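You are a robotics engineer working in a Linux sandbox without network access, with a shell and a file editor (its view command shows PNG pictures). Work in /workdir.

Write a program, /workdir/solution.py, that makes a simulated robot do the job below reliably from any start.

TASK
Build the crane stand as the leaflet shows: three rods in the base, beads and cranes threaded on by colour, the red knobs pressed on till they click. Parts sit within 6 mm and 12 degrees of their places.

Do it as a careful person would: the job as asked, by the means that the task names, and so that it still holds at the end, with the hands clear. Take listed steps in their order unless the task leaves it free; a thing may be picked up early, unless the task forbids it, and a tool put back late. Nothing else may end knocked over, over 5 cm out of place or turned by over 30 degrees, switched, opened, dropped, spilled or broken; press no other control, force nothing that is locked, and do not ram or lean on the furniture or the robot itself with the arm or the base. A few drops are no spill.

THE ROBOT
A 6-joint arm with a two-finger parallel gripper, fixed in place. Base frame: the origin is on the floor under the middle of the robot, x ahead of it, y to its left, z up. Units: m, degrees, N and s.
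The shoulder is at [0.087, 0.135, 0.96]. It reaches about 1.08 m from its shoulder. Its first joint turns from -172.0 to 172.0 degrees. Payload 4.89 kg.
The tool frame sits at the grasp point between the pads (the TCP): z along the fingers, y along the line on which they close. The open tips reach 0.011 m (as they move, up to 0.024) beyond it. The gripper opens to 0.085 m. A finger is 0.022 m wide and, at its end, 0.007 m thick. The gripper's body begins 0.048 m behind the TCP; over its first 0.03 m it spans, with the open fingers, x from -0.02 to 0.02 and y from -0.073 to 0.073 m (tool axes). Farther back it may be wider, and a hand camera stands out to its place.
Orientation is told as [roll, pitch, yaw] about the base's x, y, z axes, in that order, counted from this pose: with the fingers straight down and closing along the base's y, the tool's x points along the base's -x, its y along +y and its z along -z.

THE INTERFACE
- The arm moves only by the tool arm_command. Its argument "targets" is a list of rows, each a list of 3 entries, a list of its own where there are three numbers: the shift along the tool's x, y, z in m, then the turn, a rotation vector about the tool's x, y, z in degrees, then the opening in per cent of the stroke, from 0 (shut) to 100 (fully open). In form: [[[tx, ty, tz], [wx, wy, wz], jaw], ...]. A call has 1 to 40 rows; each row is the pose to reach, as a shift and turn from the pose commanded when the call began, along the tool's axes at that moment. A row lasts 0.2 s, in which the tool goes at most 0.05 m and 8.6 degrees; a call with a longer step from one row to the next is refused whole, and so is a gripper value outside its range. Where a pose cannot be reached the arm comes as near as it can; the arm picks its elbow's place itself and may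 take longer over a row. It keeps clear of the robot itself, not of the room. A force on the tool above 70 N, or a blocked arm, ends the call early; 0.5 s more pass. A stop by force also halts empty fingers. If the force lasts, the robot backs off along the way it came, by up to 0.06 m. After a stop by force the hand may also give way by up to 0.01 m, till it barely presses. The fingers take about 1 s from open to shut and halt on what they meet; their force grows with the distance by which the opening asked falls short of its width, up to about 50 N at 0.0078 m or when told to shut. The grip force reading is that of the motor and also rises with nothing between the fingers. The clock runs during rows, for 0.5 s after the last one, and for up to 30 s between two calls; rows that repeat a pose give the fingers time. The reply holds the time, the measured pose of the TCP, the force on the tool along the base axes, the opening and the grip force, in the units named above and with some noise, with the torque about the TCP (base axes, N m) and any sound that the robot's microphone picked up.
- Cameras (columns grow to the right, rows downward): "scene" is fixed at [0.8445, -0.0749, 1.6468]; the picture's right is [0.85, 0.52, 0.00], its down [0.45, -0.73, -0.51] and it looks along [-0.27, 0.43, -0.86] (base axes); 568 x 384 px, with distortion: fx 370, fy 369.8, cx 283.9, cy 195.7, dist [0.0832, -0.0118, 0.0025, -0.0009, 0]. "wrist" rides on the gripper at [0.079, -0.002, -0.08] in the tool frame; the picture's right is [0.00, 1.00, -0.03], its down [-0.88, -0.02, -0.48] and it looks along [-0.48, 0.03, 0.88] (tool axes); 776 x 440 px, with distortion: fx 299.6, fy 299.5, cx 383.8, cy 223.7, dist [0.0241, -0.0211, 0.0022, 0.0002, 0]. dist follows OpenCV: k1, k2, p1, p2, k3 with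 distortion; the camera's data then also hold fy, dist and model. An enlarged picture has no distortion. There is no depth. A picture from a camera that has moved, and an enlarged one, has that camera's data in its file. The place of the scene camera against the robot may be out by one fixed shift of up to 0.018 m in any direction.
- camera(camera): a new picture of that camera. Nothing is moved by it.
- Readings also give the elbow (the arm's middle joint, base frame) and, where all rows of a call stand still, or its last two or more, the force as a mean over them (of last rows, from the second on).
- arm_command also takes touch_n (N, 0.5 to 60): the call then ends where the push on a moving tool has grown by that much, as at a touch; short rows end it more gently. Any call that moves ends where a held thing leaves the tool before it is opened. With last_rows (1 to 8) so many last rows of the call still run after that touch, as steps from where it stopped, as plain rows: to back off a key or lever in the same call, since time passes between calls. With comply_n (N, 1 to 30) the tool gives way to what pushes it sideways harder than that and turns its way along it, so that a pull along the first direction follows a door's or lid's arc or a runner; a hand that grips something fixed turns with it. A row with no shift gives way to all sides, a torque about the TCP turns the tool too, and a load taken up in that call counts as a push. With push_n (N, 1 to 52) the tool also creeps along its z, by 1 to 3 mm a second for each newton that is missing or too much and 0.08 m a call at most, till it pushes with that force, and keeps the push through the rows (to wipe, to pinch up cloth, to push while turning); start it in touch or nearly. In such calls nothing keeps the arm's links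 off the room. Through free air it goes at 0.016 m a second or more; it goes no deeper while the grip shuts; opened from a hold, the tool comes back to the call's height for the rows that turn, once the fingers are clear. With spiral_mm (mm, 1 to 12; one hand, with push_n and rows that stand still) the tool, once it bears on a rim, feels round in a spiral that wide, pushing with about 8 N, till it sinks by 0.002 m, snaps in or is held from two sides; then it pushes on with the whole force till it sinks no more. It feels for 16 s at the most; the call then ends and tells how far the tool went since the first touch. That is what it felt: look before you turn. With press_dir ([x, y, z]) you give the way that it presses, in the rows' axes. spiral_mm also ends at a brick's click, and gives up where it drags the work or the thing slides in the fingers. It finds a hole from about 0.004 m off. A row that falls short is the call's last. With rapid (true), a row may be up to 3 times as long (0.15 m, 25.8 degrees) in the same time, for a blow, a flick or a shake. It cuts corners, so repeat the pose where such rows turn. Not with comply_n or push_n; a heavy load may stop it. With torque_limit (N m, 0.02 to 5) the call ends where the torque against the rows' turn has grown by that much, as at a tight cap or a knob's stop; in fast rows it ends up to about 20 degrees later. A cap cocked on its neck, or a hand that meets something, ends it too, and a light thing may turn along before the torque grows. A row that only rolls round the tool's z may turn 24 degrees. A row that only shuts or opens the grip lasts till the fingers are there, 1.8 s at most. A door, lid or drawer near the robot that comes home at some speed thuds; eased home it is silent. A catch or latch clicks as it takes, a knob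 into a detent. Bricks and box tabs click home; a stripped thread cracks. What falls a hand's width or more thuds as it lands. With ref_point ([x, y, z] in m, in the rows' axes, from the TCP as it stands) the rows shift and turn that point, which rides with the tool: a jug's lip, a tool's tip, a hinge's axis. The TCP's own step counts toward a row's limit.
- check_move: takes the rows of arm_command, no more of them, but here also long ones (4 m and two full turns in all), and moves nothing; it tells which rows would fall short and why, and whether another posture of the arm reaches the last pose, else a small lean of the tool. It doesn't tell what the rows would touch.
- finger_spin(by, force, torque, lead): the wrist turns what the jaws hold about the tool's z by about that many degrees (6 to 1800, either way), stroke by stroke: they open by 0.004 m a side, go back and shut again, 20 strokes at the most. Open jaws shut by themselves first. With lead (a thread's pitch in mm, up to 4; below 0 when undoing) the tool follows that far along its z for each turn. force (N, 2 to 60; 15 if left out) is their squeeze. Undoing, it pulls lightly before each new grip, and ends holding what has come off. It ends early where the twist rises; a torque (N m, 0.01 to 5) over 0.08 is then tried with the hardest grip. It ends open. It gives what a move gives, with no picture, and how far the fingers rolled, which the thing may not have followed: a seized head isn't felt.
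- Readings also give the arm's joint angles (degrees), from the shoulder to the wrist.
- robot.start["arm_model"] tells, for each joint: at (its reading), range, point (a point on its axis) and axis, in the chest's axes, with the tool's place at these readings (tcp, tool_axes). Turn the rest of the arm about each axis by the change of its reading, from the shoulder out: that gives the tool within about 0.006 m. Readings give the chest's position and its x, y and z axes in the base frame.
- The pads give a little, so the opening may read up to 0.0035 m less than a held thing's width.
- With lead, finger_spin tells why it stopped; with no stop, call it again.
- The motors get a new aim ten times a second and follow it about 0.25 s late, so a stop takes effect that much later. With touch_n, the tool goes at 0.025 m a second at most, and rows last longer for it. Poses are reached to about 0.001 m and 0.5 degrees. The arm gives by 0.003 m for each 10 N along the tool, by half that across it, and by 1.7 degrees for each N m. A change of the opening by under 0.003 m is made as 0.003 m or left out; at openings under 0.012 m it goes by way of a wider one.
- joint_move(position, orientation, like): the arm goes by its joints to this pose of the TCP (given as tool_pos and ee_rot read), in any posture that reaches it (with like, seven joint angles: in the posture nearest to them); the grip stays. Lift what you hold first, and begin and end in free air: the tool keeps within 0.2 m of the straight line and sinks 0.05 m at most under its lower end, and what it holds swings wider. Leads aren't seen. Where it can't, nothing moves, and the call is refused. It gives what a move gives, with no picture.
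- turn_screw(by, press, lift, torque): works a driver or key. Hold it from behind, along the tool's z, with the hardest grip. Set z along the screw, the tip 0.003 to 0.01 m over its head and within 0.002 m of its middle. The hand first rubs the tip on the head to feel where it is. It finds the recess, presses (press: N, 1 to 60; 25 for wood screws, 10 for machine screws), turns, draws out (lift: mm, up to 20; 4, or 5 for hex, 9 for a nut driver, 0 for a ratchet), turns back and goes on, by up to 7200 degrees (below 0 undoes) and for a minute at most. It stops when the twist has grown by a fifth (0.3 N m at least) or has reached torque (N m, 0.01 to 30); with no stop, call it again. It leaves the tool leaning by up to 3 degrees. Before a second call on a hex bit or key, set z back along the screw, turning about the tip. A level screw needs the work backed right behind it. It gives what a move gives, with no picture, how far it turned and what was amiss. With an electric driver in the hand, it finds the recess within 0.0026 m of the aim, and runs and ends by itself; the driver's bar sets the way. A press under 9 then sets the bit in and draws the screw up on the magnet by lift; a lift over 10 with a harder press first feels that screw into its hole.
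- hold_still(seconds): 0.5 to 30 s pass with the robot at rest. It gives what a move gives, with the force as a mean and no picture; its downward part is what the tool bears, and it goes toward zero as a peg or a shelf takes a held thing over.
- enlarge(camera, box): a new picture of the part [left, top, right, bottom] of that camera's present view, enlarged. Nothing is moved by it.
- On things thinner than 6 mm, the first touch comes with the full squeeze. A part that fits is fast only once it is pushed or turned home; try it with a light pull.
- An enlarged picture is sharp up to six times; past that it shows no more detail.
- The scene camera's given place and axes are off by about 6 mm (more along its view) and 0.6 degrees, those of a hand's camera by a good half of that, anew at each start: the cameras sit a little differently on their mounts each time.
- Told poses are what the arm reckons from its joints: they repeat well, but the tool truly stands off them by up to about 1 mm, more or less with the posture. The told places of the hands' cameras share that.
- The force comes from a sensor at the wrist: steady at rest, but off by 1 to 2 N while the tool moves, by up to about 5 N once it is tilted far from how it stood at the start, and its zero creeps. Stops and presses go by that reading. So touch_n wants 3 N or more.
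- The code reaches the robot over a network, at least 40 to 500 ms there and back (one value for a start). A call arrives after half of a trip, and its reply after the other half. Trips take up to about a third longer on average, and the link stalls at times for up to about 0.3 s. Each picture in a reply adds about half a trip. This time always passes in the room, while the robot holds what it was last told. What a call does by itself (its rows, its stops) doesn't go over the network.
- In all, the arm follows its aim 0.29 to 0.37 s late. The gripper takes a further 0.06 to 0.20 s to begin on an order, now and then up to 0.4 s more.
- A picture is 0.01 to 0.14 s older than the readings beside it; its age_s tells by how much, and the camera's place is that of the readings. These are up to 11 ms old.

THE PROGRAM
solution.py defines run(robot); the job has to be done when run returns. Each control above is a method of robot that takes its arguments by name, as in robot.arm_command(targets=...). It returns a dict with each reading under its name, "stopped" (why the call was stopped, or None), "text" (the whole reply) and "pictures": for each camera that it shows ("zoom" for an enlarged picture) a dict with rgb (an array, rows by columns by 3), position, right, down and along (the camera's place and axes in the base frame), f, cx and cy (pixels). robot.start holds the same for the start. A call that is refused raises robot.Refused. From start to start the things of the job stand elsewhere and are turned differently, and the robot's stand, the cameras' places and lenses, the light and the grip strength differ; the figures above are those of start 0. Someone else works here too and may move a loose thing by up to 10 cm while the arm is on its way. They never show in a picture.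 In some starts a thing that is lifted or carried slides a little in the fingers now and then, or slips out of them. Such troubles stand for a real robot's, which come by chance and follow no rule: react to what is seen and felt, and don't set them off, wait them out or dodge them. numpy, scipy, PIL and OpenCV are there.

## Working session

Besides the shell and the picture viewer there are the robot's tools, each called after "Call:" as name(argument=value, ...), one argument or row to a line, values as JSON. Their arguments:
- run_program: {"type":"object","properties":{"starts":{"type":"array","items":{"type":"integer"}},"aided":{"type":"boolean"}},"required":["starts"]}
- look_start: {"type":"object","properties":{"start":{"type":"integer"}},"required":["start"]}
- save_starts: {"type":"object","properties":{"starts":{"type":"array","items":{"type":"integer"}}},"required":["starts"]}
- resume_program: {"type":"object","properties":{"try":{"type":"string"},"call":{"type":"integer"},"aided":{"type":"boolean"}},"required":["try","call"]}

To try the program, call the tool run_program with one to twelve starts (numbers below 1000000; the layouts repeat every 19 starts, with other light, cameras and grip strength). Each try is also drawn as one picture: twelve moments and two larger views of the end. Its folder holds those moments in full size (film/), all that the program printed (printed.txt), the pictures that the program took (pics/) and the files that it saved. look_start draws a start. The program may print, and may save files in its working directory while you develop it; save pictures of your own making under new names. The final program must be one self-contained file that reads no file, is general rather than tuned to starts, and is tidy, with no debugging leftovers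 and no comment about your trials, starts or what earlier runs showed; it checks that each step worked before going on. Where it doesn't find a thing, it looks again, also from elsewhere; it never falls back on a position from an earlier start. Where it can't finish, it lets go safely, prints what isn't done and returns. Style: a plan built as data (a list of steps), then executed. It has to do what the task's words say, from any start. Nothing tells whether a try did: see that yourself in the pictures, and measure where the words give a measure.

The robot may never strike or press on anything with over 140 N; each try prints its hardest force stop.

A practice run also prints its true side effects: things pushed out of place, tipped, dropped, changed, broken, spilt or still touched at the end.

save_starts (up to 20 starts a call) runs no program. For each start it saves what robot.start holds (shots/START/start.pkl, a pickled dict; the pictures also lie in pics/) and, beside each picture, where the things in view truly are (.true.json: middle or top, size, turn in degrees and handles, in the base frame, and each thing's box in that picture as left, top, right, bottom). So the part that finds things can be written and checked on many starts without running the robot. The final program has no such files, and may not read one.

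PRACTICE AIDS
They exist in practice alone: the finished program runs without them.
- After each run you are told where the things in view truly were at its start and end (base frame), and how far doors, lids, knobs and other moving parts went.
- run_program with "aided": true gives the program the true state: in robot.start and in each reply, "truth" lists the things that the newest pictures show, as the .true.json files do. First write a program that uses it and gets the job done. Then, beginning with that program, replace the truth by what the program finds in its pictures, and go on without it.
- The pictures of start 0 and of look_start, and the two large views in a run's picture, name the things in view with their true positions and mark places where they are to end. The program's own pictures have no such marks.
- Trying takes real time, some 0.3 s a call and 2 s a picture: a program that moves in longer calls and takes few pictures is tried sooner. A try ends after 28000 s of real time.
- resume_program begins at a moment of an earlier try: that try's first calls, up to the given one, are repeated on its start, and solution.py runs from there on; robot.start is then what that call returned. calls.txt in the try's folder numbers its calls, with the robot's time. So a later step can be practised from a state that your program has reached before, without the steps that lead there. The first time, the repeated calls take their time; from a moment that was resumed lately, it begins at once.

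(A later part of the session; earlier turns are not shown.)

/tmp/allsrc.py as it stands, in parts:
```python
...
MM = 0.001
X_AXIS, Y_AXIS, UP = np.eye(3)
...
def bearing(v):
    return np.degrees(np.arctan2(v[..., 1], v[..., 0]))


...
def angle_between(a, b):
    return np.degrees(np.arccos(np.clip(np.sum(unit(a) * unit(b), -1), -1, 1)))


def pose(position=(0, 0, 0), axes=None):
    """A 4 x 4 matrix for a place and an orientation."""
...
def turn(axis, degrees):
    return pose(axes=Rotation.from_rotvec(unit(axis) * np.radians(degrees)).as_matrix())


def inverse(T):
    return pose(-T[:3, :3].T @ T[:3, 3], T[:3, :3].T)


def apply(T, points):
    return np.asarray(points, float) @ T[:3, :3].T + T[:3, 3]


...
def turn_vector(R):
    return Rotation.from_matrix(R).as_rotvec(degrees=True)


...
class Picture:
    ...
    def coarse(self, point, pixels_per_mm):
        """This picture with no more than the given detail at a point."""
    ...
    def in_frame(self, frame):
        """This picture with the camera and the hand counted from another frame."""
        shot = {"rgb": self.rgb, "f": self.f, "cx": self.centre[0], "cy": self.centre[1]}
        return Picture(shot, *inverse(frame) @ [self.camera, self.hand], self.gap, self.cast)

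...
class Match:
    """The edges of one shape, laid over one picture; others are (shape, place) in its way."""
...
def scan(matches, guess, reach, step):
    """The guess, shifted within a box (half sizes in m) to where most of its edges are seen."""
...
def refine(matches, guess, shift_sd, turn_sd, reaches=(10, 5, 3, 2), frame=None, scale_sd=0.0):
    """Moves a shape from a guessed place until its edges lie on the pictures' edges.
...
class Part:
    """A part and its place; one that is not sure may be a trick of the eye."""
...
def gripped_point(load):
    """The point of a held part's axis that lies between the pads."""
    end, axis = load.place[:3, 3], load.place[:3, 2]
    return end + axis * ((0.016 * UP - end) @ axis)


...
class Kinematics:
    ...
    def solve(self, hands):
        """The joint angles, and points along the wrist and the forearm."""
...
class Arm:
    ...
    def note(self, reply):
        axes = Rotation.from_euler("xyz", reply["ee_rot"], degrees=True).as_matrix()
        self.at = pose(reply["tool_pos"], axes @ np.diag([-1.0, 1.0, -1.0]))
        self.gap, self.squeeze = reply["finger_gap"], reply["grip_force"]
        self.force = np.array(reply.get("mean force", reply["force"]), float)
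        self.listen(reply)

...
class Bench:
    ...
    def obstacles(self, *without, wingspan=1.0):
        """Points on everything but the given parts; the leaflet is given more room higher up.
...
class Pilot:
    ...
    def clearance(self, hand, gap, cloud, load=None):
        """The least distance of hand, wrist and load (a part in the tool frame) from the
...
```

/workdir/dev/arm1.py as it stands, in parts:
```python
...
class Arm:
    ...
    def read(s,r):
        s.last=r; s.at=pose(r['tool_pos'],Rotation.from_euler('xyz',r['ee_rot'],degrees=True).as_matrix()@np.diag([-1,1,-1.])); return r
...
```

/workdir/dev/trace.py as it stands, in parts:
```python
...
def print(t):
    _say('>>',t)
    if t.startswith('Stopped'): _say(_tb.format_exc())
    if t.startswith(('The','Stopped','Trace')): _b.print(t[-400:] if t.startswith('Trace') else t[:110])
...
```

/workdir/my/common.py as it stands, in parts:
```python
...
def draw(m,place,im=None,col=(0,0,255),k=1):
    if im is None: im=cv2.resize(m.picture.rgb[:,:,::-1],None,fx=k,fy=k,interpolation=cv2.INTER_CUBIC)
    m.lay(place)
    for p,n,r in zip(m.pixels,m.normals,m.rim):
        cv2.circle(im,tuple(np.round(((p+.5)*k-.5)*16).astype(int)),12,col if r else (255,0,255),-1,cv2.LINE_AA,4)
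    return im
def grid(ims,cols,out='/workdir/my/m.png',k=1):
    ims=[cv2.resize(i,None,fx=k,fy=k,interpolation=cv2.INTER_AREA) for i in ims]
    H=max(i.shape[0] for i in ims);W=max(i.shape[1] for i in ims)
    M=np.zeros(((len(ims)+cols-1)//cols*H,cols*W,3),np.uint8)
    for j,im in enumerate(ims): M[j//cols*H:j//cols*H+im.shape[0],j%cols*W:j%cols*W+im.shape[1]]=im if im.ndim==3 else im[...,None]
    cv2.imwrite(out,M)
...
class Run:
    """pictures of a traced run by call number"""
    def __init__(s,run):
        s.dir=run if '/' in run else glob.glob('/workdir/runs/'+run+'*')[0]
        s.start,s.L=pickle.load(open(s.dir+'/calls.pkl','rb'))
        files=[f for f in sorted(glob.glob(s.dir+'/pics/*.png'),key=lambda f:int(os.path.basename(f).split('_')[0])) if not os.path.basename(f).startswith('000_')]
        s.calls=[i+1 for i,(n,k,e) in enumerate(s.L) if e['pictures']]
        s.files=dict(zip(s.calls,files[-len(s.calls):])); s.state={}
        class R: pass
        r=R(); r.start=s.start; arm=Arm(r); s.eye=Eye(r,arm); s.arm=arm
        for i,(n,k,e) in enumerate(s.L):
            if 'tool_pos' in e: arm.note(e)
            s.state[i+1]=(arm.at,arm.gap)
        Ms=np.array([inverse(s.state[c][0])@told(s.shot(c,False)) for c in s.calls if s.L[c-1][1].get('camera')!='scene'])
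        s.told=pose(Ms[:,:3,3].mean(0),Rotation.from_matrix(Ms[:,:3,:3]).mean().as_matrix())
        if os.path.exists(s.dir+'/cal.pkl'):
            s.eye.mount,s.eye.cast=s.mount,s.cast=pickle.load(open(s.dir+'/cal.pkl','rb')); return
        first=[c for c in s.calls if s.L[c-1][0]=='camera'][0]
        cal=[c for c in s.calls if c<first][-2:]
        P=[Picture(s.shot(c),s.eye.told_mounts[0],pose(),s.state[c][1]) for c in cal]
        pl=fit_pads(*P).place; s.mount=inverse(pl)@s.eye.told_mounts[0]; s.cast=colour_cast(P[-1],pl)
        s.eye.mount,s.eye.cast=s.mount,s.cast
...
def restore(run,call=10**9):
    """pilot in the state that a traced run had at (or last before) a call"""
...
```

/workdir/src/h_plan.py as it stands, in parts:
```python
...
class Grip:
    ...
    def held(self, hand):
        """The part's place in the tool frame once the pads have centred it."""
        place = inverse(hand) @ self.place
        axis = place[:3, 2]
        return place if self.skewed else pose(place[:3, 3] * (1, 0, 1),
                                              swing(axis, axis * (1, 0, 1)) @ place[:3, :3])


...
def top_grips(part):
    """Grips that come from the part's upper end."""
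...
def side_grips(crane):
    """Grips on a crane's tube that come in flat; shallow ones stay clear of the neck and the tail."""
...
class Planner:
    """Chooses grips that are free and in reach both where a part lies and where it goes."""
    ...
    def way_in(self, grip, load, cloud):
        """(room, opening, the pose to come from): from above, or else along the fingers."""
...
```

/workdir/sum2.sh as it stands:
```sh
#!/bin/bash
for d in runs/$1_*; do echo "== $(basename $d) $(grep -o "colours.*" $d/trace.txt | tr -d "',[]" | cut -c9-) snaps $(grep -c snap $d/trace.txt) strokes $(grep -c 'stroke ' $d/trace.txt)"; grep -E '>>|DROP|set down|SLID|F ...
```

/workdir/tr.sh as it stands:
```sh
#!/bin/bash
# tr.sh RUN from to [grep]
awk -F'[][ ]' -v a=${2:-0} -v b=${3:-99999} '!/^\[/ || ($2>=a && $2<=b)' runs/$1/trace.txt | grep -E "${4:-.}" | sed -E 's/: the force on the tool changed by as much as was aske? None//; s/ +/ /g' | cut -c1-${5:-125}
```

Call:
run_program(
  starts=[2048,2049,2050,2051,2052,2053,2054,2055,2056,2057,2058,2059],
)

```text
start 2048: the program ran to its end; ended at 876 s after 466 calls; force stops 0; side effects: none; picture: runs/043_start2048/film.png
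truly, at the start (base frame, m): slate crane base middle [0.63, 0.366, 0.747], turned -140.0 degrees; brass rod middle [0.818, 0.327, 0.812], turned 122.0 degrees; white paper bead middle [0.702, 0.235, 0.754], turned -88.0 degrees; small red crane middle [0.415, 0.722, 0.765], turned 46.0 degrees; white paper bead middle [0.788, 0.296, 0.754], turned -56.0 degrees; small blue crane middle [0.347, 0.652, 0.765], turned 46.0 degrees; brass rod middle [0.871, 0.261, 0.812], turned -7.0 degrees; white paper bead middle [0.756, 0.175, 0.754], turned 0.0 degrees; small yellow crane middle [0.428, 0.572, 0.765], turned 46.0 degrees; white paper bead middle [0.701, 0.134, 0.754], turned 18.0 degrees; small purple crane middle [0.528, 0.768, 0.757], turned 36.0 degrees; brass rod middle [0.93, 0.217, 0.812], turned 68.0 degrees; white paper bead middle [0.774, 0.247, 0.754], turned 74.0 degrees; small orange crane middle [0.36, 0.502, 0.765], turned 46.0 degrees; white paper bead middle [0.871, 0.237, 0.754], turned -86.0 degrees; small green crane middle [0.279, 0.583, 0.765], turned 46.0 degrees
truly, at the end (base frame, m): slate crane base middle [0.63, 0.366, 0.747], turned -140.0 degrees; white paper bead middle [0.717, 0.439, 0.828], turned -73.0 degrees; small red crane middle [0.716, 0.439, 0.809], turned -140.0 degrees; white paper bead middle [0.631, 0.366, 0.773], turned -44.0 degrees; small blue crane middle [0.717, 0.439, 0.864], turned -140.0 degrees; white paper bead middle [0.545, 0.293, 0.773], turned 16.0 degrees; small yellow crane middle [0.63, 0.366, 0.809], turned -139.0 degrees; white paper bead middle [0.717, 0.439, 0.773], turned 59.0 degrees; small purple crane middle [0.631, 0.366, 0.864], turned -139.0 degrees; white paper bead middle [0.63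, 0.366, 0.828], turned 77.0 degrees; small orange crane middle [0.544, 0.293, 0.809], turned -141.0 degrees; white paper bead middle [0.545, 0.293, 0.828], turned -87.0 degrees; small green crane middle [0.545, 0.293, 0.864], turned -140.0 degrees; red end knob middle [0.63, 0.366, 0.883], turned -147.0 degrees; red end knob middle [0.545, 0.293, 0.883], turned 88.0 degrees; red end knob middle [0.716, 0.439, 0.883], turned 31.0 degrees
The crane stand is built.

start 2049: the program ran to its end; ended at 430 s after 215 calls; force stops 0; side effects: none; picture: runs/043_start2049/film.png
truly, at the start (base frame, m): slate crane base middle [0.596, 0.529, 0.748], turned 49.0 degrees; brass rod middle [0.896, 0.333, 0.811], turned 0.0 degrees; white paper bead middle [0.727, 0.208, 0.755], turned 152.0 degrees; small red crane middle [0.562, 0.838, 0.758], turned 124.0 degrees; white paper bead middle [0.815, 0.359, 0.747], turned 95.0 degrees; small green crane middle [0.254, 0.701, 0.758], turned 146.0 degrees; brass rod middle [0.924, 0.323, 0.811], turned 54.0 degrees; white paper bead middle [0.773, 0.177, 0.755], turned -88.0 degrees; small yellow crane middle [0.473, 0.635, 0.765], turned 51.0 degrees; white paper bead middle [0.9, 0.249, 0.755], turned -155.0 degrees; small orange crane middle [0.413, 0.561, 0.765], turned 51.0 degrees; brass rod middle [0.984, 0.255, 0.811], turned -159.0 degrees; white paper bead middle [0.843, 0.128, 0.755], turned -88.0 degrees; small purple crane middle [0.532, 0.709, 0.765], turned 51.0 degrees; white paper bead middle [0.9, 0.147, 0.755], turned -22.0 degrees; small blue crane middle [0.324, 0.76, 0.76], turned -78.0 degrees
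truly, at the end (base frame, m): slate crane base middle [0.596, 0.529, 0.748], turned 49.0 degrees; brass rod middle [0.523, 0.447, 0.811], turned 15.0 degrees; white paper bead middle [0.727, 0.208, 0.755], turned 152.0 degrees; small red crane middle [0.62, 0.912, 0.758], turned 128.0 degrees; white paper bead middle [0.668, 0.612, 0.773], turned 97.0 degrees; small green crane middle [0.254, 0.701, 0.758], turned 146.0 degrees; brass rod middle [0.596, 0.529, 0.811], turned 71.0 degrees; white paper bead middle [0.773, 0.177, 0.755], turned -88.0 degrees; small yellow crane middle [0.473, 0.635, 0.765], turned 51.0 degrees; white paper bead middle [0.9, 0.249, 0.755], turned -155.0 degrees; small orange crane middle [0.413, 0.561, 0.765], turned 51.0 degrees; brass rod middle [0.669, 0.612, 0.811], turned -141.0 degrees; white paper bead middle [0.524, 0.447, 0.773], turned -56.0 degrees; small purple crane middle [0.532, 0.709, 0.765], turned 51.0 degrees; white paper bead middle [0.597, 0.53, 0.773], turned 4.0 degrees; small blue crane middle [0.324, 0.76, 0.76], turned -78.0 degrees
Stopped: gave up on: put the red crane (left). Not done: put the red crane (left); put the yellow crane (middl

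start 2050: the program ran to its end; ended at 908 s after 463 calls; force stops 0; side effects: none; picture: runs/043_start2050/film.png
truly, at the start (base frame, m): slate crane base middle [0.553, 0.465, 0.748], turned -20.0 degrees; brass rod middle [0.77, 0.326, 0.815], turned -83.0 degrees; white paper bead middle [0.765, 0.117, 0.755], turned -55.0 degrees; small red crane middle [0.35, 0.787, 0.766], turned 40.0 degrees; white paper bead middle [0.735, 0.342, 0.755], turned -130.0 degrees; brass rod middle [0.827, 0.327, 0.815], turned 100.0 degrees; white paper bead middle [0.705, 0.206, 0.755], turned -79.0 degrees; small yellow crane middle [0.35, 0.631, 0.766], turned 40.0 degrees; white paper bead middle [0.657, 0.211, 0.755], turned -59.0 degrees; small orange crane middle [0.273, 0.565, 0.766], turned 40.0 degrees; brass rod middle [0.865, 0.279, 0.815], turned -14.0 degrees; white paper bead middle [0.613, 0.142, 0.755], turned -135.0 degrees; small purple crane middle [0.427, 0.696, 0.766], turned 40.0 degrees; white paper bead middle [0.844, 0.189, 0.755], turned -111.0 degrees; small blue crane middle [0.273, 0.722, 0.766], turned 40.0 degrees; red end knob middle [0.765, 0.165, 0.752], turned -118.0 degrees
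truly, at the end (base frame, m): slate crane base middle [0.553, 0.465, 0.748], turned -20.0 degrees; white paper bead middle [0.553, 0.465, 0.832], turned 20.0 degrees; small red crane middle [0.443, 0.506, 0.812], turned -20.0 degrees; white paper bead middle [0.553, 0.465, 0.774], turned -120.0 degrees; small green crane middle [0.443, 0.507, 0.869], turned -20.0 degrees; white paper bead middle [0.444, 0.507, 0.832], turned -4.0 degrees; small yellow crane middle [0.553, 0.466, 0.812], turned -20.0 degrees; white paper bead middle [0.663, 0.424, 0.832], turned -59.0 degrees; small orange crane middle [0.553, 0.466, 0.869], turned -22.0 degrees; white paper bead middle [0.443, 0.507, 0.774], turned -136.0 degrees; small purple crane middle [0.663, 0.424, 0.812], turned -21.0 degrees; white paper bead middle [0.663, 0.424, 0.774], turned -86.0 degrees; small blue crane middle [0.663, 0.425, 0.869], turned -21.0 degrees; red end knob middle [0.663, 0.424, 0.889], turned -148.0 degrees; red end knob middle [0.553, 0.466, 0.889], turned 159.0 degrees; red end knob middle [0.443, 0.507, 0.889], turned 60.0 degrees
The crane stand is built.

start 2051: the program ran to its end; ended at 1076 s after 489 calls; force stops 0; side effects: none; picture: runs/043_start2051/film.png
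truly, at the start (base frame, m): slate crane base middle [0.691, 0.451, 0.754], turned -88.0 degrees; brass rod middle [0.921, 0.334, 0.818], turned -56.0 degrees; white paper bead middle [0.753, 0.24, 0.753], turned 99.0 degrees; small red crane middle [0.513, 0.79, 0.772], turned 49.0 degrees; white paper bead middle [0.839, 0.321, 0.753], turned 157.0 degrees; small blue crane middle [0.449, 0.718, 0.772], turned 49.0 degrees; brass rod middle [0.955, 0.306, 0.818], turned 47.0 degrees; white paper bead middle [0.856, 0.194, 0.761], turned 94.0 degrees; small yellow crane middle [0.535, 0.644, 0.772], turned 49.0 degrees; white paper bead middle [0.844, 0.226, 0.761], turned 46.0 degrees; small orange crane middle [0.471, 0.571, 0.772], turned 49.0 degrees; brass rod middle [1.006, 0.219, 0.818], turned 173.0 degrees; white paper bead middle [0.75, 0.164, 0.761], turned -38.0 degrees; small green crane middle [0.318, 0.693, 0.767], turned 166.0 degrees; white paper bead middle [0.807, 0.136, 0.761], turned 87.0 degrees; small purple crane middle [0.598, 0.716, 0.772], turned 49.0 degrees
truly, at the end (base frame, m): slate crane base middle [0.691, 0.451, 0.754], turned -88.0 degrees; white paper bead middle [0.695, 0.34, 0.78], turned 89.0 degrees; small red crane middle [0.688, 0.562, 0.815], turned -89.0 degrees; white paper bead middle [0.687, 0.562, 0.78], turned -176.0 degrees; small blue crane middle [0.687, 0.562, 0.87], turned -85.0 degrees; white paper bead middle [0.695, 0.341, 0.834], turned 42.0 degrees; small yellow crane middle [0.691, 0.451, 0.815], turned -88.0 degrees; white paper bead middle [0.691, 0.451, 0.834], turned 99.0 degrees; small orange crane middle [0.692, 0.451, 0.87], turned -88.0 degrees; white paper bead middle [0.692, 0.452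, 0.78], turned 0.0 degrees; small green crane middle [0.695, 0.34, 0.815], turned -87.0 degrees; white paper bead middle [0.688, 0.563, 0.834], turned 44.0 degrees; small purple crane middle [0.695, 0.34, 0.87], turned -87.0 degrees; red end knob middle [0.691, 0.451, 0.889], turned 170.0 degrees; red end knob middle [0.695, 0.34, 0.889], turned 55.0 degrees; red end knob middle [0.688, 0.562, 0.889], turned -3.0 degrees
The crane stand is built.

start 2052: the program ran to its end; ended at 1080 s after 518 calls; force stops 0; side effects: none; picture: runs/043_start2052/film.png
truly, at the start (base frame, m): slate crane base middle [0.603, 0.394, 0.754], turned -49.0 degrees; brass rod middle [0.834, 0.298, 0.822], turned -14.0 degrees; white paper bead middle [0.732, 0.181, 0.761], turned -123.0 degrees; small red crane middle [0.49, 0.753, 0.764], turned -126.0 degrees; white paper bead middle [0.725, 0.106, 0.761], turned 120.0 degrees; small purple crane middle [0.431, 0.646, 0.772], turned 47.0 degrees; brass rod middle [0.88, 0.265, 0.822], turned 66.0 degrees; white paper bead middle [0.799, 0.14, 0.761], turned -20.0 degrees; small yellow crane middle [0.362, 0.571, 0.772], turned 47.0 degrees; white paper bead middle [0.785, 0.221, 0.761], turned 8.0 degrees; small orange crane middle [0.292, 0.496, 0.772], turned 47.0 degrees; brass rod middle [0.93, 0.249, 0.822], turned 76.0 degrees; white paper bead middle [0.815, 0.105, 0.761], turned -147.0 degrees; small blue crane middle [0.274, 0.652, 0.772], turned 47.0 degrees; white paper bead middle [0.898, 0.152, 0.761], turned -79.0 degrees; small green crane middle [0.204, 0.577, 0.772], turned 47.0 degrees
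truly, at the end (base frame, m): slate crane base middle [0.603, 0.394, 0.754], turned -49.0 degrees; white paper bead middle [0.68, 0.306, 0.781], turned -118.0 degrees; small red crane middle [0.526, 0.483, 0.818], turned -48.0 degrees; white paper bead middle [0.603, 0.393, 0.781], turned 147.0 degrees; small purple crane middle [0.526, 0.482, 0.876], turned -50.0 degrees; white paper bead middle [0.603, 0.394, 0.839], turned 41.0 degrees; small yellow crane middle [0.603, 0.394, 0.818], turned -49.0 degrees; white paper bead middle [0.525, 0.483, 0.839], turned 39.0 degrees; small orange crane middle [0.602, 0.394, 0.876], turned -52.0 degrees; white paper bead middle [0.681, 0.306, 0.839], turned -133.0 degrees; small blue crane middle [0.681, 0.305, 0.818], turned -50.0 degrees; white paper bead middle [0.525, 0.483, 0.781], turned -46.0 degrees; small green crane middle [0.68, 0.306, 0.876], turned -49.0 degrees; red end knob middle [0.525, 0.483, 0.896], turned -116.0 degrees; red end knob middle [0.603, 0.394, 0.896], turned 145.0 degrees; red end knob middle [0.681, 0.306, 0.896], turned 154.0 degrees
The crane stand is built.

start 2053: the program ran to its end; ended at 1046 s after 475 calls; force stops 0; side effects: none; picture: runs/043_start2053/film.png
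truly, at the start (base frame, m): slate crane base middle [0.569, 0.378, 0.748], turned 129.0 degrees; brass rod middle [0.796, 0.257, 0.814], turned -78.0 degrees; white paper bead middle [0.693, 0.158, 0.754], turned -28.0 degrees; small red crane middle [0.411, 0.729, 0.766], turned 39.0 degrees; white paper bead middle [0.732, 0.096, 0.754], turned 114.0 degrees; small blue crane middle [0.333, 0.667, 0.766], turned 39.0 degrees; brass rod middle [0.811, 0.234, 0.814], turned 96.0 degrees; white paper bead middle [0.746, -0.001, 0.754], turned -127.0 degrees; small yellow crane middle [0.407, 0.575, 0.766], turned 39.0 degrees; white paper bead middle [0.764, 0.188, 0.754], turned 160.0 degrees; small orange crane middle [0.328, 0.512, 0.766], turned 39.0 degrees; brass rod middle [0.875, 0.178, 0.814], turned -148.0 degrees; white paper bead middle [0.626, 0.067, 0.754], turned 83.0 degrees; small green crane middle [0.255, 0.604, 0.766], turned 39.0 degrees; white paper bead middle [0.795, 0.081, 0.754], turned 90.0 degrees; small purple crane middle [0.485, 0.637, 0.766], turned 39.0 degrees
truly, at the end (base frame, m): slate crane base middle [0.569, 0.378, 0.748], turned 129.0 degrees; white paper bead middle [0.642, 0.287, 0.831], turned -28.0 degrees; small red crane middle [0.497, 0.468, 0.811], turned -51.0 degrees; white paper bead middle [0.641, 0.287, 0.774], turned 79.0 degrees; small blue crane middle [0.497, 0.468, 0.868], turned -50.0 degrees; white paper bead middle [0.497, 0.469, 0.831], turned -38.0 degrees; small yellow crane middle [0.569, 0.378, 0.811], turned -51.0 degrees; white paper bead middle [0.496, 0.469, 0.774], turned -178.0 degrees; small orange crane middle [0.569, 0.377, 0.868], turned -51.0 degrees; white paper bead middle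 [0.569, 0.377, 0.774], turned 111.0 degrees; small green crane middle [0.641, 0.287, 0.811], turned -52.0 degrees; white paper bead middle [0.569, 0.378, 0.831], turned 58.0 degrees; small purple crane middle [0.641, 0.287, 0.868], turned -51.0 degrees; red end knob middle [0.497, 0.468, 0.887], turned 147.0 degrees; red end knob middle [0.641, 0.287, 0.887], turned -104.0 degrees; red end knob middle [0.569, 0.378, 0.887], turned -105.0 degrees
The crane stand is built.

start 2054: the program ran to its end; ended at 1192 s after 498 calls; force stops 0; side effects: none; picture: runs/043_start2054/film.png
truly, at the start (base frame, m): slate crane base middle [0.595, 0.422, 0.762], turned 63.0 degrees; brass rod middle [0.848, 0.279, 0.825], turned -81.0 degrees; white paper bead middle [0.698, 0.135, 0.768], turned 47.0 degrees; small red crane middle [0.42, 0.721, 0.779], turned 44.0 degrees; white paper bead middle [0.779, 0.302, 0.761], turned -150.0 degrees; small purple crane middle [0.497, 0.64, 0.779], turned 44.0 degrees; brass rod middle [0.877, 0.215, 0.825], turned -51.0 degrees; white paper bead middle [0.763, 0.088, 0.768], turned -158.0 degrees; small yellow crane middle [0.428, 0.574, 0.779], turned 44.0 degrees; white paper bead middle [0.824, 0.143, 0.768], turned -85.0 degrees; small orange crane middle [0.359, 0.509, 0.779], turned 44.0 degrees; brass rod middle [0.947, 0.18, 0.825], turned 164.0 degrees; white paper bead middle [0.778, 0.065, 0.768], turned 6.0 degrees; small blue crane middle [0.351, 0.655, 0.779], turned 44.0 degrees; white paper bead middle [0.711, 0.096, 0.768], turned 19.0 degrees; small green crane middle [0.187, 0.622, 0.772], turned 104.0 degrees
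truly, at the end (base frame, m): slate crane base middle [0.595, 0.422, 0.762], turned 63.0 degrees; white paper bead middle [0.545, 0.324, 0.787], turned -160.0 degrees; small red crane middle [0.646, 0.52, 0.822], turned -117.0 degrees; white paper bead middle [0.646, 0.52, 0.787], turned -137.0 degrees; small purple crane middle [0.647, 0.52, 0.876], turned -118.0 degrees; white paper bead middle [0.596, 0.423, 0.841], turned -83.0 degrees; small yellow crane middle [0.596, 0.422, 0.822], turned -117.0 degrees; white paper bead middle [0.596, 0.422, 0.787], turned -81.0 degrees; small orange crane middle [0.596, 0.423, 0.876], turned -117.0 degrees; white paper bead middle [0.545, 0.325, 0.841], turned 19.0 degrees; small blue crane middle [0.544, 0.325, 0.822], turned -117.0 degrees; white paper bead middle [0.647, 0.52, 0.841], turned 51.0 degrees; small green crane middle [0.545, 0.325, 0.876], turned -121.0 degrees; red end knob middle [0.596, 0.422, 0.895], turned -18.0 degrees; red end knob middle [0.646, 0.52, 0.895], turned 104.0 degrees; red end knob middle [0.545, 0.325, 0.895], turned -110.0 degrees
The crane stand is built.

start 2055: the program ran to its end; ended at 854 s after 462 calls; force stops 0; side effects: none; picture: runs/043_start2055/film.png
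truly, at the start (base frame, m): slate crane base middle [0.595, 0.5, 0.748], turned -41.0 degrees; brass rod middle [0.852, 0.355, 0.813], turned 28.0 degrees; white paper bead middle [0.732, 0.285, 0.755], turned -152.0 degrees; small red crane middle [0.395, 0.801, 0.766], turned 35.0 degrees; white paper bead middle [0.76, 0.35, 0.747], turned -159.0 degrees; small blue crane middle [0.315, 0.745, 0.766], turned 35.0 degrees; brass rod middle [0.887, 0.307, 0.813], turned -81.0 degrees; white paper bead middle [0.807, 0.251, 0.755], turned 11.0 degrees; small yellow crane middle [0.382, 0.651, 0.766], turned 35.0 degrees; white paper bead middle [0.722, 0.222, 0.755], turned 116.0 degrees; small purple crane middle [0.461, 0.707, 0.766], turned 35.0 degrees; brass rod middle [0.961, 0.288, 0.813], turned 165.0 degrees; white paper bead middle [0.89, 0.154, 0.755], turned -33.0 degrees; small orange crane middle [0.261, 0.634, 0.766], turned 121.0 degrees; white paper bead middle [0.841, 0.237, 0.755], turned -22.0 degrees; small green crane middle [0.2, 0.677, 0.766], turned -61.0 degrees
truly, at the end (base frame, m): slate crane base middle [0.595, 0.5, 0.748], turned -41.0 degrees; white paper bead middle [0.682, 0.426, 0.774], turned -141.0 degrees; small red crane middle [0.51, 0.573, 0.81], turned -40.0 degrees; white paper bead middle [0.595, 0.5, 0.774], turned -139.0 degrees; small blue crane middle [0.51, 0.573, 0.865], turned -41.0 degrees; brass rod middle [0.596, 0.5, 0.813], turned -68.0 degrees; white paper bead middle [0.509, 0.574, 0.829], turned 40.0 degrees; small yellow crane middle [0.596, 0.499, 0.81], turned -40.0 degrees; white paper bead middle [0.595, 0.499, 0.829], turned 142.0 degrees; small purple crane middle [0.596, 0.499, 0.865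], turned -41.0 degrees; white paper bead middle [0.51, 0.574, 0.774], turned 21.0 degrees; small orange crane middle [0.681, 0.426, 0.81], turned -39.0 degrees; white paper bead middle [0.682, 0.426, 0.829], turned -23.0 degrees; small green crane middle [0.682, 0.426, 0.865], turned -41.0 degrees; red end knob middle [0.681, 0.426, 0.885], turned 124.0 degrees; red end knob middle [0.596, 0.5, 0.886], turned 62.0 degrees
The crane stand is built.

start 2056: the program ran to its end; ended at 845 s after 463 calls; force stops 0; side effects: none; picture: runs/043_start2056/film.png
truly, at the start (base frame, m): slate crane base middle [0.24, 0.646, 0.764], turned 54.0 degrees; brass rod middle [0.524, 0.763, 0.83], turned -84.0 degrees; white paper bead middle [0.461, 0.561, 0.77], turned 24.0 degrees; small red crane middle [-0.087, 0.769, 0.782], turned 85.0 degrees; white paper bead middle [0.488, 0.674, 0.77], turned -41.0 degrees; brass rod middle [0.578, 0.743, 0.83], turned -144.0 degrees; white paper bead middle [0.571, 0.596, 0.77], turned -154.0 degrees; small yellow crane middle [0.02, 0.659, 0.782], turned 85.0 degrees; white paper bead middle [0.544, 0.603, 0.77], turned 81.0 degrees; small blue crane middle [-0.096, 0.67, 0.782], turned 85.0 degrees; brass rod middle [0.63, 0.706, 0.83], turned -90.0 degrees; white paper bead middle [0.519, 0.536, 0.77], turned -148.0 degrees; small green crane middle [-0.192, 0.529, 0.775], turned 122.0 degrees; white paper bead middle [0.646, 0.59, 0.77], turned -26.0 degrees; small orange crane middle [0.011, 0.56, 0.782], turned 85.0 degrees; red end knob middle [0.514, 0.448, 0.76], turned 134.0 degrees
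truly, at the end (base frame, m): slate crane base middle [0.24, 0.646, 0.764], turned 54.0 degrees; brass rod middle [0.307, 0.74, 0.83], turned -71.0 degrees; white paper bead middle [0.174, 0.553, 0.79], turned 19.0 degrees; small red crane middle [0.173, 0.553, 0.826], turned 54.0 degrees; white paper bead middle [0.308, 0.74, 0.79], turned -26.0 degrees; small purple crane middle [0.173, 0.553, 0.883], turned 54.0 degrees; brass rod middle [0.24, 0.646, 0.83], turned -130.0 degrees; white paper bead middle [0.241, 0.647, 0.847], turned -153.0 degrees; small yellow crane middle [0.241, 0.647, 0.827], turned 54.0 degrees; white paper bead middle [0.173, 0.554, 0.847], turned 140.0 degrees; small blue crane middle [0.241, 0.646, 0.883], turned 55.0 degrees; white paper bead middle [0.241, 0.647, 0.79], turned -153.0 degrees; small green crane middle [0.308, 0.74, 0.827], turned 53.0 degrees; white paper bead middle [0.308, 0.74, 0.847], turned -27.0 degrees; small orange crane middle [0.308, 0.74, 0.883], turned 54.0 degrees; red end knob middle [0.173, 0.553, 0.903], turned 164.0 degrees
The crane stand is built.

start 2057: the program ran to its end; ended at 940 s after 499 calls; force stops 0; side effects: none; picture: runs/043_start2057/film.png
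truly, at the start (base frame, m): slate crane base middle [0.541, 0.424, 0.745], turned -74.0 degrees; brass rod middle [0.769, 0.387, 0.811], turned -21.0 degrees; white paper bead middle [0.786, 0.315, 0.752], turned 82.0 degrees; small red crane middle [0.336, 0.779, 0.763], turned 45.0 degrees; white paper bead middle [0.718, 0.372, 0.752], turned -53.0 degrees; small green crane middle [0.134, 0.653, 0.763], turned 48.0 degrees; brass rod middle [0.818, 0.359, 0.811], turned 59.0 degrees; white paper bead middle [0.744, 0.222, 0.752], turned -66.0 degrees; small yellow crane middle [0.349, 0.625, 0.763], turned 45.0 degrees; white paper bead middle [0.792, 0.144, 0.752], turned -161.0 degrees; small orange crane middle [0.278, 0.554, 0.763], turned 45.0 degrees; brass rod middle [0.86, 0.357, 0.811], turned -95.0 degrees; white paper bead middle [0.695, 0.266, 0.752], turned -84.0 degrees; small purple crane middle [0.42, 0.696, 0.763], turned 45.0 degrees; white paper bead middle [0.89, 0.295, 0.752], turned -140.0 degrees; small blue crane middle [0.266, 0.708, 0.763], turned 45.0 degrees
truly, at the end (base frame, m): slate crane base middle [0.541, 0.424, 0.745], turned -74.0 degrees; white paper bead middle [0.54, 0.425, 0.828], turned 53.0 degrees; small red crane middle [0.509, 0.535, 0.808], turned -75.0 degrees; white paper bead middle [0.509, 0.535, 0.828], turned -23.0 degrees; small green crane middle [0.509, 0.536, 0.865], turned -74.0 degrees; white paper bead middle [0.573, 0.313, 0.828], turned -126.0 degrees; small yellow crane middle [0.541, 0.424, 0.808], turned -74.0 degrees; white paper bead middle [0.509, 0.535, 0.771], turned -100.0 degrees; small orange crane middle [0.541, 0.424, 0.865], turned -75.0 degrees; white paper bead middle [0.541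, 0.424, 0.771], turned -78.0 degrees; small purple crane middle [0.573, 0.313, 0.808], turned -74.0 degrees; white paper bead middle [0.573, 0.313, 0.771], turned -158.0 degrees; small blue crane middle [0.572, 0.313, 0.865], turned -74.0 degrees; red end knob middle [0.541, 0.425, 0.885], turned 106.0 degrees; red end knob middle [0.509, 0.536, 0.885], turned 127.0 degrees; red end knob middle [0.572, 0.313, 0.885], turned -11.0 degrees
The crane stand is built.

start 2058: the program ran to its end; ended at 1054 s after 500 calls; force stops 0; side effects: none; picture: runs/043_start2058/film.png
truly, at the start (base frame, m): slate crane base middle [0.616, 0.487, 0.761], turned -23.0 degrees; brass rod middle [0.886, 0.489, 0.828], turned -7.0 degrees; white paper bead middle [0.856, 0.194, 0.768], turned -177.0 degrees; small red crane middle [0.527, 0.858, 0.771], turned 117.0 degrees; white paper bead middle [0.808, 0.409, 0.768], turned 87.0 degrees; small blue crane middle [0.329, 0.759, 0.779], turned 49.0 degrees; brass rod middle [0.925, 0.417, 0.828], turned 109.0 degrees; white paper bead middle [0.845, 0.315, 0.768], turned 27.0 degrees; small yellow crane middle [0.419, 0.681, 0.779], turned 49.0 degrees; white paper bead middle [0.865, 0.384, 0.768], turned 67.0 degrees; small orange crane middle [0.353, 0.605, 0.779], turned 49.0 degrees; brass rod middle [0.949, 0.414, 0.828], turned 84.0 degrees; white paper bead middle [0.939, 0.264, 0.768], turned 22.0 degrees; small purple crane middle [0.486, 0.758, 0.779], turned 49.0 degrees; white paper bead middle [0.813, 0.214, 0.768], turned -113.0 degrees; small green crane middle [0.205, 0.707, 0.779], turned -63.0 degrees
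truly, at the end (base frame, m): slate crane base middle [0.616, 0.487, 0.761], turned -23.0 degrees; white paper bead middle [0.616, 0.487, 0.788], turned -147.0 degrees; small red crane middle [0.508, 0.533, 0.825], turned -24.0 degrees; white paper bead middle [0.508, 0.533, 0.845], turned 131.0 degrees; small blue crane middle [0.507, 0.533, 0.882], turned -23.0 degrees; white paper bead middle [0.508, 0.533, 0.788], turned 69.0 degrees; small yellow crane middle [0.616, 0.487, 0.825], turned -24.0 degrees; white paper bead middle [0.616, 0.487, 0.845], turned -164.0 degrees; small orange crane middle [0.616, 0.487, 0.882], turned -23.0 degrees; white paper bead middle [0.724, 0.441, 0.845], turned 38.0 degrees; small purple crane middle [0.723, 0.441, 0.825], turned -23.0 degrees; white paper bead middle [0.724, 0.441, 0.788], turned -86.0 degrees; small green crane middle [0.723, 0.441, 0.882], turned -23.0 degrees; red end knob middle [0.616, 0.487, 0.902], turned -92.0 degrees; red end knob middle [0.724, 0.441, 0.902], turned -54.0 degrees; red end knob middle [0.508, 0.533, 0.902], turned -8.0 degrees
The crane stand is built.

start 2059: the program ran to its end; ended at 946 s after 501 calls; force stops 0; side effects: none; picture: runs/043_start2059/film.png
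truly, at the start (base frame, m): slate crane base middle [0.522, 0.347, 0.748], turned -135.0 degrees; brass rod middle [0.839, 0.204, 0.814], turned 60.0 degrees; white paper bead middle [0.672, 0.143, 0.747], turned 89.0 degrees; small red crane middle [0.456, 0.74, 0.758], turned -179.0 degrees; white paper bead middle [0.746, -0.037, 0.755], turned 53.0 degrees; small blue crane middle [0.325, 0.581, 0.766], turned 45.0 degrees; brass rod middle [0.852, 0.173, 0.814], turned -116.0 degrees; white paper bead middle [0.757, 0.038, 0.755], turned 176.0 degrees; small yellow crane middle [0.407, 0.498, 0.766], turned 45.0 degrees; white paper bead middle [0.812, 0.126, 0.755], turned -26.0 degrees; small orange crane middle [0.337, 0.429, 0.766], turned 45.0 degrees; brass rod middle [0.904, 0.171, 0.814], turned -45.0 degrees; white paper bead middle [0.89, 0.06, 0.755], turned 9.0 degrees; small purple crane middle [0.477, 0.567, 0.766], turned 45.0 degrees; white paper bead middle [0.887, 0.097, 0.755], turned 21.0 degrees; small green crane middle [0.255, 0.511, 0.766], turned 45.0 degrees
truly, at the end (base frame, m): slate crane base middle [0.522, 0.347, 0.748], turned -135.0 degrees; white paper bead middle [0.522, 0.347, 0.774], turned 88.0 degrees; small red crane middle [0.44, 0.267, 0.811], turned 44.0 degrees; small blue crane middle [0.441, 0.267, 0.867], turned 45.0 degrees; white paper bead middle [0.602, 0.427, 0.774], turned -161.0 degrees; small yellow crane middle [0.522, 0.348, 0.811], turned 44.0 degrees; white paper bead middle [0.441, 0.267, 0.83], turned 19.0 degrees; small orange crane middle [0.521, 0.347, 0.867], turned 47.0 degrees; white paper bead middle [0.522, 0.347, 0.83], turned 85.0 degrees; small purple crane middle [0.603, 0.428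, 0.811], turned 45.0 degrees; white paper bead middle [0.603, 0.428, 0.83], turned 20.0 degrees; small green crane middle [0.603, 0.427, 0.867], turned 45.0 degrees; red end knob middle [0.441, 0.267, 0.886], turned -68.0 degrees; red end knob middle [0.522, 0.347, 0.886], turned -161.0 degrees; red end knob middle [0.603, 0.427, 0.886], turned 118.0 degrees; crane board middle [0.366, 0.539, 0.743], turned -45.0 degrees
The crane stand is built.
```

```bash
cd /workdir && cp -r src /tmp/src_v11; ./sum2.sh 043; grep -h "inplace.*False" runs/043_*/trace.txt | cut -c1-80; grep -h "inplace bead" runs/043_*/trace.txt | awk '{print substr($6,1,4)}' | sort | head -8 | tr '\n' ' '; grep -h "load NONE" runs/043_*/trace.txt; ./tr.sh 043_start2049 140 215 "measure|STEP|regis" 120 | head
```

```text
== 043_start2048 red yellow orange blue purple green snaps 3 strokes 0
== 043_start2049 red yellow purple green orange blue snaps 0 strokes 0
[170 65s] >> put the red crane (left): the fingers missed it
[176 71s] >> put the red crane (left): it is not where it was seen
[178 72s] >> shove red crane [302 234 -10] None
[178 72s] >> put the red crane (left): the hand cannot get at it
[182 75s] >> shove red crane [301 234 -9] None
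[182 75s] >> put the red crane (left): the hand cannot get at it
[184 77s] >> shove red crane [301 234 -9] None
[184 77s] >> put the red crane (left): the hand cannot get at it
[186 78s] >> shove red crane [301 234 -9] None
[186 78s] >> put the red crane (left): the hand cannot get at it
[190 81s] >> shove red crane [301 234 -9] None
[190 81s] >> put the red crane (left): the hand cannot get at it
[192 83s] >> shove red crane [301 234 -9] None
[192 83s] >> put the red crane (left): the hand cannot get at it
[194 84s] >> shove red crane [301 234 -9] None
[194 84s] >> put the red crane (left): the hand cannot get at it
[198 87s] >> shove red crane [302 234 -10] None
[198 87s] >> put the red crane (left): the hand cannot get at it
[200 88s] >> shove red crane [302 234 -10] None
[200 88s] >> put the red crane (left): the hand cannot get at it
[202 89s] >> shove red crane [302 234 -10] None
[202 89s] >> put the red crane (left): the hand cannot get at it
[206 93s] >> shove red crane [301 234 -9] None
[206 93s] >> put the red crane (left): the hand cannot get at it
[208 94s] >> shove red crane [301 234 -9] None
[208 94s] >> put the red crane (left): the hand cannot get at it
[210 95s] >> shove red crane [301 234 -9] None
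[210 95s] >> put the red crane (left): the hand cannot get at it
[214 98s] >> shove red crane [301 234 -9] None
[214 98s] >> put the red crane (left): the hand cannot get at it
[214 98s] >> Stopped: gave up on: put the red crane (left). Not done: put the red crane (left); put the yellow
== 043_start2050 red yellow purple green orange blue snaps 3 strokes 0
== 043_start2051 red yellow green blue orange purple snaps 3 strokes 1
[69 41s] load SLID rod 0 [ 7 -0 0] [-0 -3 0. ]
== 043_start2052 red yellow blue purple orange green snaps 3 strokes 2
[408 122s] >> put the knob (middle): it is no longer in the fingers
== 043_start2053 red yellow green blue orange purple snaps 3 strokes 0
[99 58s] >> put the bead (left): it is not where it was seen
== 043_start2054 red yellow blue purple orange green snaps 3 strokes 1
[148 68s] >> put the bead (right): it slipped out of the fingers
== 043_start2055 red yellow orange blue purple green snaps 3 strokes 0
== 043_start2056 red yellow green purple blue orange snaps 3 strokes 0
== 043_start2057 red yellow purple green orange blue snaps 3 strokes 0
[41 41s] load SLID rod 0 [ 0 0 -12] [ 0 -0 -0. ]
[353 105s] >> put the blue crane (right): it slipped out of the fingers
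[391 131s] >> put the knob (left): it slipped out of the fingers
[399 135s] bore True FLIP
== 043_start2058 red yellow purple blue orange green snaps 3 strokes 0
[262 105s] >> put the bead (middle): it is not where it was seen
== 043_start2059 red yellow purple blue orange green snaps 3 strokes 1
[173 74s]   inplace bead False 0.00/0.00 [0. 0. 0.] [0. 0. 0.]
[295 113s]   inplace bead False 0.00/0.00 [0. 0. 0.] [0. 0. 0.]
0.00 0.00 0.59 0.60 0.60 0.63 0.63 0.63 [61 41s]   load NONE rod 0.39 [0. 0. 0.] [0. 0. 0.]
[214 82s]   load NONE green crane 0.57 [0. 0. 0.] [0. 0. 0.]
[329 91s]   load NONE orange crane 0.56 [0. 0. 0.] [0. 0. 0.]
[339 92s]   load NONE orange crane 0.54 [0. 0. 0.] [0. 0. 0.]
[349 92s]   load NONE orange crane 0.56 [0. 0. 0.] [0. 0. 0.]
[359 93s]   load NONE orange crane 0.54 [0. 0. 0.] [0. 0. 0.]
[153 53s] STEP put the red crane (left)
[158 55s] measure red crane score 0.78/0.77 at [562.99 837.96 735.44] lean 0.7 yaw 124.3 moved [-1.75 0.61 2.42]
[170 65s] register [0.56 0.84 0.74] bea3 kno3 red1 ora1 yel1 gre1 blu1* pur1
[170 65s] register [0.56 0.84 0.74] bea3 kno3 red1 ora1 yel1 gre1 blu1* pur1
[176 71s] register [0.62 0.91 0.74] bea3 kno3 red1 ora1 yel1 gre1 blu1* pur1
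[176 71s] register [0.62 0.91 0.74] bea3 kno3 red1 ora1 yel1 gre1 blu1* pur1
[182 74s] measure red crane score 0.75/0.74 at [620.74 911.44 736.03] lean 0.6 yaw 127.5 moved [-0.34 -0.19 0.19]
[190 80s] measure red crane score 0.75/0.75 at [620.55 911.28 736.27] lean 0.5 yaw 127.5 moved [-0.19 -0.16 0.24]
[198 86s] measure red crane score 0.74/0.73 at [620.82 911.98 735.86] lean 0.6 yaw 127.5 moved [ 0.27 0.68 -0.41]
[206 92s] measure red crane score 0.73/0.73 at [620.77 911.58 735.96] lean 0.5 yaw 127.4 moved [-0.03 -0.41 0.1 ]
```

```bash
cd /workdir && ./tr.sh 043_start2049 153 177 . 150 | head -14; grep -l "load NONE" runs/043_*/trace.txt; for d in $(grep -l "load NONE [go]" runs/043_*/trace.txt); do grep -B3 -A3 -m1 "load NONE" $d | sed -E 's/ +/ /g' | cut -c1-130; done; cd my; export OMP_NUM_THREADS=1; python - <<'E'
from common import *
R=Run('043_start2049')
for i in range(158,165):
    n,k,e=R.L[i]
    if 'tool_pos' in e: print(i+1,len(k.get('targets',[])),np.array(e['tool_pos'])*1000,e['finger_gap'],e['grip_force'],'%.1f'%(k['targets'][-1][2]*.85),e.get('force'),e.get('stopped') or '')
ims=[cv2.imread(R.files[c]) for c in (158,166,182)]
import re
for f in glob.glob('/workdir/runs/043_*/trace.txt'):
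    for m in re.finditer(r'\[(\d+) \d+s\] +load NONE',open(f).read()):
        if int(m[1]) in(61,214,329): ims.append(cv2.imread(f.replace('trace.txt','ov_%03d_load.jpg'%int(m[1]))))
grid(ims,3,k=.66)
E
```

```text
[153 53s] inplace bead True 0.80/0.80 [-0.62 0.25 0. ] [0. 0. 0.]
[153 53s] STEP put the red crane (left)
[158 55s] measure red crane score 0.78/0.77 at [562.99 837.96 735.44] lean 0.7 yaw 124.3 moved [-1.75 0.61 2.42]
[158 55s] take cost 63 tilt -20 skew 0 open 15.5 in [ 0. 0. 39.] q [ 49. 74. 32. 123. 80. -29.]
[170 65s] register [0.56 0.84 0.74] bea3 kno3 red1 ora1 yel1 gre1 blu1* pur1
[170 65s] register [0.56 0.84 0.74] bea3 kno3 red1 ora1 yel1 gre1 blu1* pur1
[170 65s] >> put the red crane (left): the fingers missed it
[176 71s] register [0.62 0.91 0.74] bea3 kno3 red1 ora1 yel1 gre1 blu1* pur1
[176 71s] register [0.62 0.91 0.74] bea3 kno3 red1 ora1 yel1 gre1 blu1* pur1
[176 71s] >> put the red crane (left): it is not where it was seen
 File "solution.py", line 2480, in run
 builder.do(to_do[0])
 ~~~~~~~~~~^^^^^^^^^^
 File "solution.py", line 2516, in new
runs/043_start2051/trace.txt
runs/043_start2056/trace.txt
runs/043_start2059/trace.txt
[204 82s] take cost 75 tilt -29 skew 0 open 16.0 in [ 4. -33. 71.] q [104. 31. 128. 188. 93. -56.]
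[208 82s] taken gap 10.90 width 10.96
[213 82s] shape score 0.90/0.89 at [306.97 740.45 901.27] lean 0.1 yaw 0.0 moved [-0.28 0.25 0.08]
[214 82s] load NONE green crane 0.57 [0. 0. 0.] [0. 0. 0.]
[216 82s] inplace bead True 0.81/0.81 [ 0.46 -0.4 0. ] [0. 0. 0.]
[218 82s] lower True (0, 0) drop 0.0 vs seat [ 0.33 -0.2 0.78] F [-0.4 0.3 1.2] q [ 57. 40. 95. 162. 76. -24.]
[222 82s] inplace green crane True 0.77/0.77 [0.59 0.06 0. ] [ 0.48 -0.07 -1.88]
[320 91s] take cost 3 tilt -0 skew 0 open 20.9 in [ 0. 0. 38.] q [ 42. 23. 122. 145. 90. -2.]
[323 91s] taken gap 11.20 width 10.85
[328 91s] shape score 0.79/0.76 at [521.49 348.15 884.66] lean 0.1 yaw -0.0 moved [-0.05 0.02 1.16]
[329 91s] load NONE orange crane 0.56 [0. 0. 0.] [0. 0. 0.]
[331 91s] inplace bead True 0.64/0.64 [-0.31 0.28 0. ] [0. 0. 0.]
[333 91s] ! stopped in row 5: the force on the tool changed by as much as was aske None [-0.7 -0.4 1. ] [521.3 348.3 936.5]
[334 91s] lower False (0, 0) drop 0.0 vs seat [ 0.04 -0.67 62.75] F [-0.3 0.1 0. ] q [ 23. 15. 102. 117. 90. -21.]
159 4 [560.6 831.  819.7] 0.0156 0.0 15.5 [-0.6, -2.1, 1.4] 
160 12 [560.7 830.9 780.1] 0.0156 0.1 15.5 [-0.2, -2.2, 1.3] 
161 2 [560.7 830.9 780.1] 0.0075 0.0 8.5 [-0.2, -2.1, 1.5] 
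162 2 [560.7 830.9 780. ] 0.0156 0.2 15.5 [0.0, -2.1, 1.2] 
163 4 [560.5 830.9 819.7] 0.0156 0.1 15.5 [0.5, -2.1, 0.8] 
164 2 [560.5 830.9 819.8] 0.0852 0.0 85.0 [0.2, -1.9, 1.2] 
165 13 [ 421.4  784.6 1016.3] 0.0852 0.1 85.0 [0.8, -3.6, 1.7] 
```

View /workdir/my/m.png

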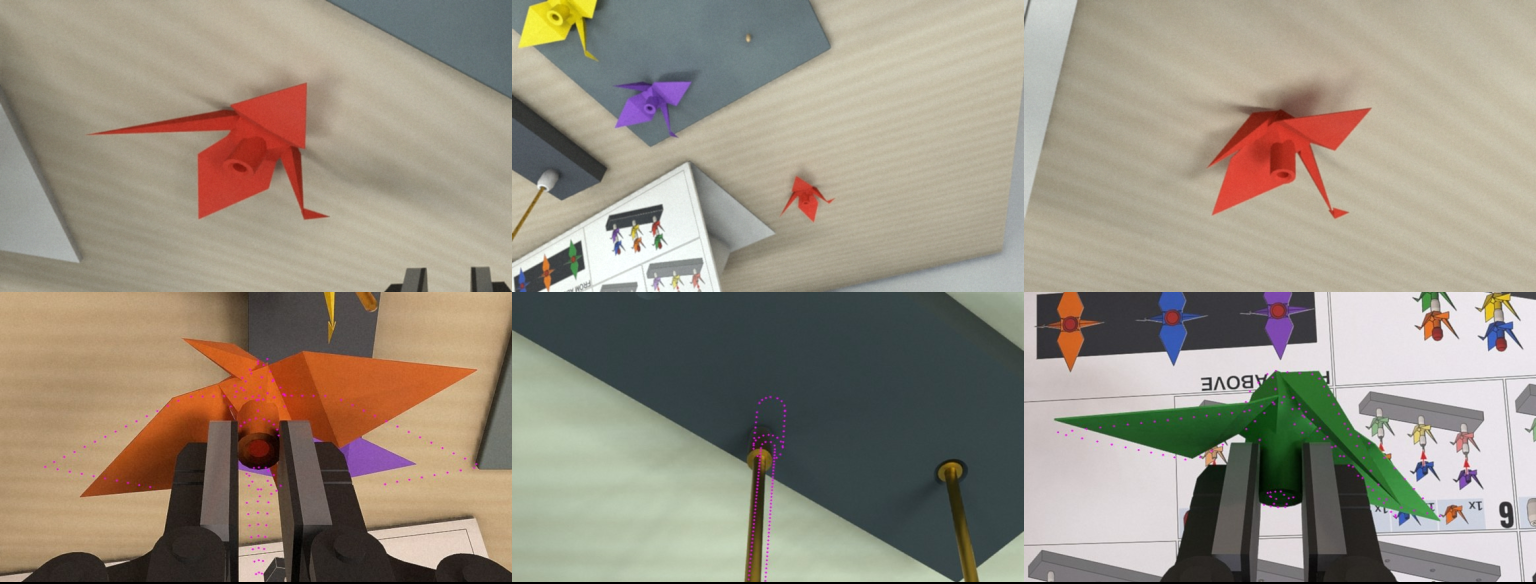

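```bash
cd /workdir/my && export OMP_NUM_THREADS=1 && cat > t2.py <<'E'
from common import *
p=restore('043_start2049',190); B=p.bench; pl=Planner(p)
part=[q for q in B.loose if q.sort.name=='red crane'][0]
print(part.middle,apply(inverse(B.leaflet),part.middle),B.table)
G=list(side_grips(part))+list(top_grips(part))
J=np.array([p.kinematics.solve(g.hand)[0][0] for g in G]); o=np.argsort(-J[:,2])
cloud=B.obstacles(part)
for k in o[:60]:
    g=G[k]; loc=inverse(part.place)@g.hand
    cl=p.clearance(g.hand,g.span+.005,cloud); own=p.clearance(g.hand,g.span+.005,apply(g.place,part.sort.skin))
    if cl>-0.012 and J[k,2]>0: print('%.0f'%angle_between(loc[:3,2],-UP),round(bearing(-loc[:3,2])),J[k].round(),'own %.1f'%(1000*own),'cl %.1f'%(1000*cl),'room %.1f'%(1000*pl.way_in(g,Part(part.sort,g.held(g.hand)),cloud)[0]))
E
python t2.py
cat > t3.py <<'E'
from common import *
ims=[]
for run,call,col in (('043_start2059',329,'orange'),('040_start2037',312,'blue'),('040_start2036',301,'blue')):
    R=Run(run); P=R(call)[0]; p=restore(run,call); s=p.bench.sorts[col+' crane']
    g=[g for g in top_grips(Part(s,pose())) if g.cost==0]
    P=P.in_frame(P.hand); best=None
    for gg in g:
        L=gg.held(gg.hand)
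        rough,sharp=([Match(s.shape,P.coarse(L[:3,3],d),s.hue)] for d in (1.6,4))
        for tw in range(-48,49,12):
            G=scan(rough,L@turn(UP,tw),(6*MM,0,14*MM),1.5*MM); fr=pose(gripped_point(Part(s,G)))
            f=refine(rough,G,(3*MM,.1*MM,3*MM),(.3,8,8),(10,7,4,3,2),fr); f=refine(sharp,f.place,(3*MM,.1*MM,3*MM),(.3,8,8),(6,4,3,2),fr)
            if not best or f.score>best[0].score: best=f,L
    f,L=best; top=s.length*UP
    print(run,'%.2f'%f.score,'top moved',(apply(f.place,top)-apply(L,top))*1000,turn_vector(f.place[:3,:3]@L[:3,:3].T))
    ims.append(draw(Match(s.shape,P),f.place))
grid(ims,3,k=.66)
E
python t3.py
```

```text
[0.62 0.91 0.75] [-0.4   0.03 -0.1 ] 0.7345794120378482
55 105 [ 51.  88.  23. 166.  89. 179.] own 0.3 cl 14.4 room 0.0
55 105 [ 51.  89.  21. 165.  89. 179.] own 0.3 cl 13.0 room 0.0
42 120 [ 48.  89.  13. 142.  77. -15.] own 0.0 cl -5.4 room 0.0
42 120 [ 48.  89.  13. 142.  77. 165.] own 0.0 cl -5.4 room 0.0
42 105 [ 51.  89.  12. 144.  89. 179.] own 0.0 cl 21.2 room 0.0
42 105 [ 51.  89.  12. 144.  89.  -1.] own 0.0 cl 4.0 room 0.0
55 90 [  55.   95.    9.  157.  104. -170.] own 1.0 cl -4.1 room 0.0
55 90 [  55.   98.    3.  154.  104. -170.] own 0.0 cl -5.4 room 0.0
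043_start2059 0.75 top moved [3.1  0.09 5.85] [ -0.61   1.48 -21.57]
040_start2037 0.67 top moved [1.29 0.04 5.7 ] [-0.26 -0.58 29.72]
040_start2036 0.73 top moved [0.67 0.   2.98] [ 0.1  -0.01 22.37]
```

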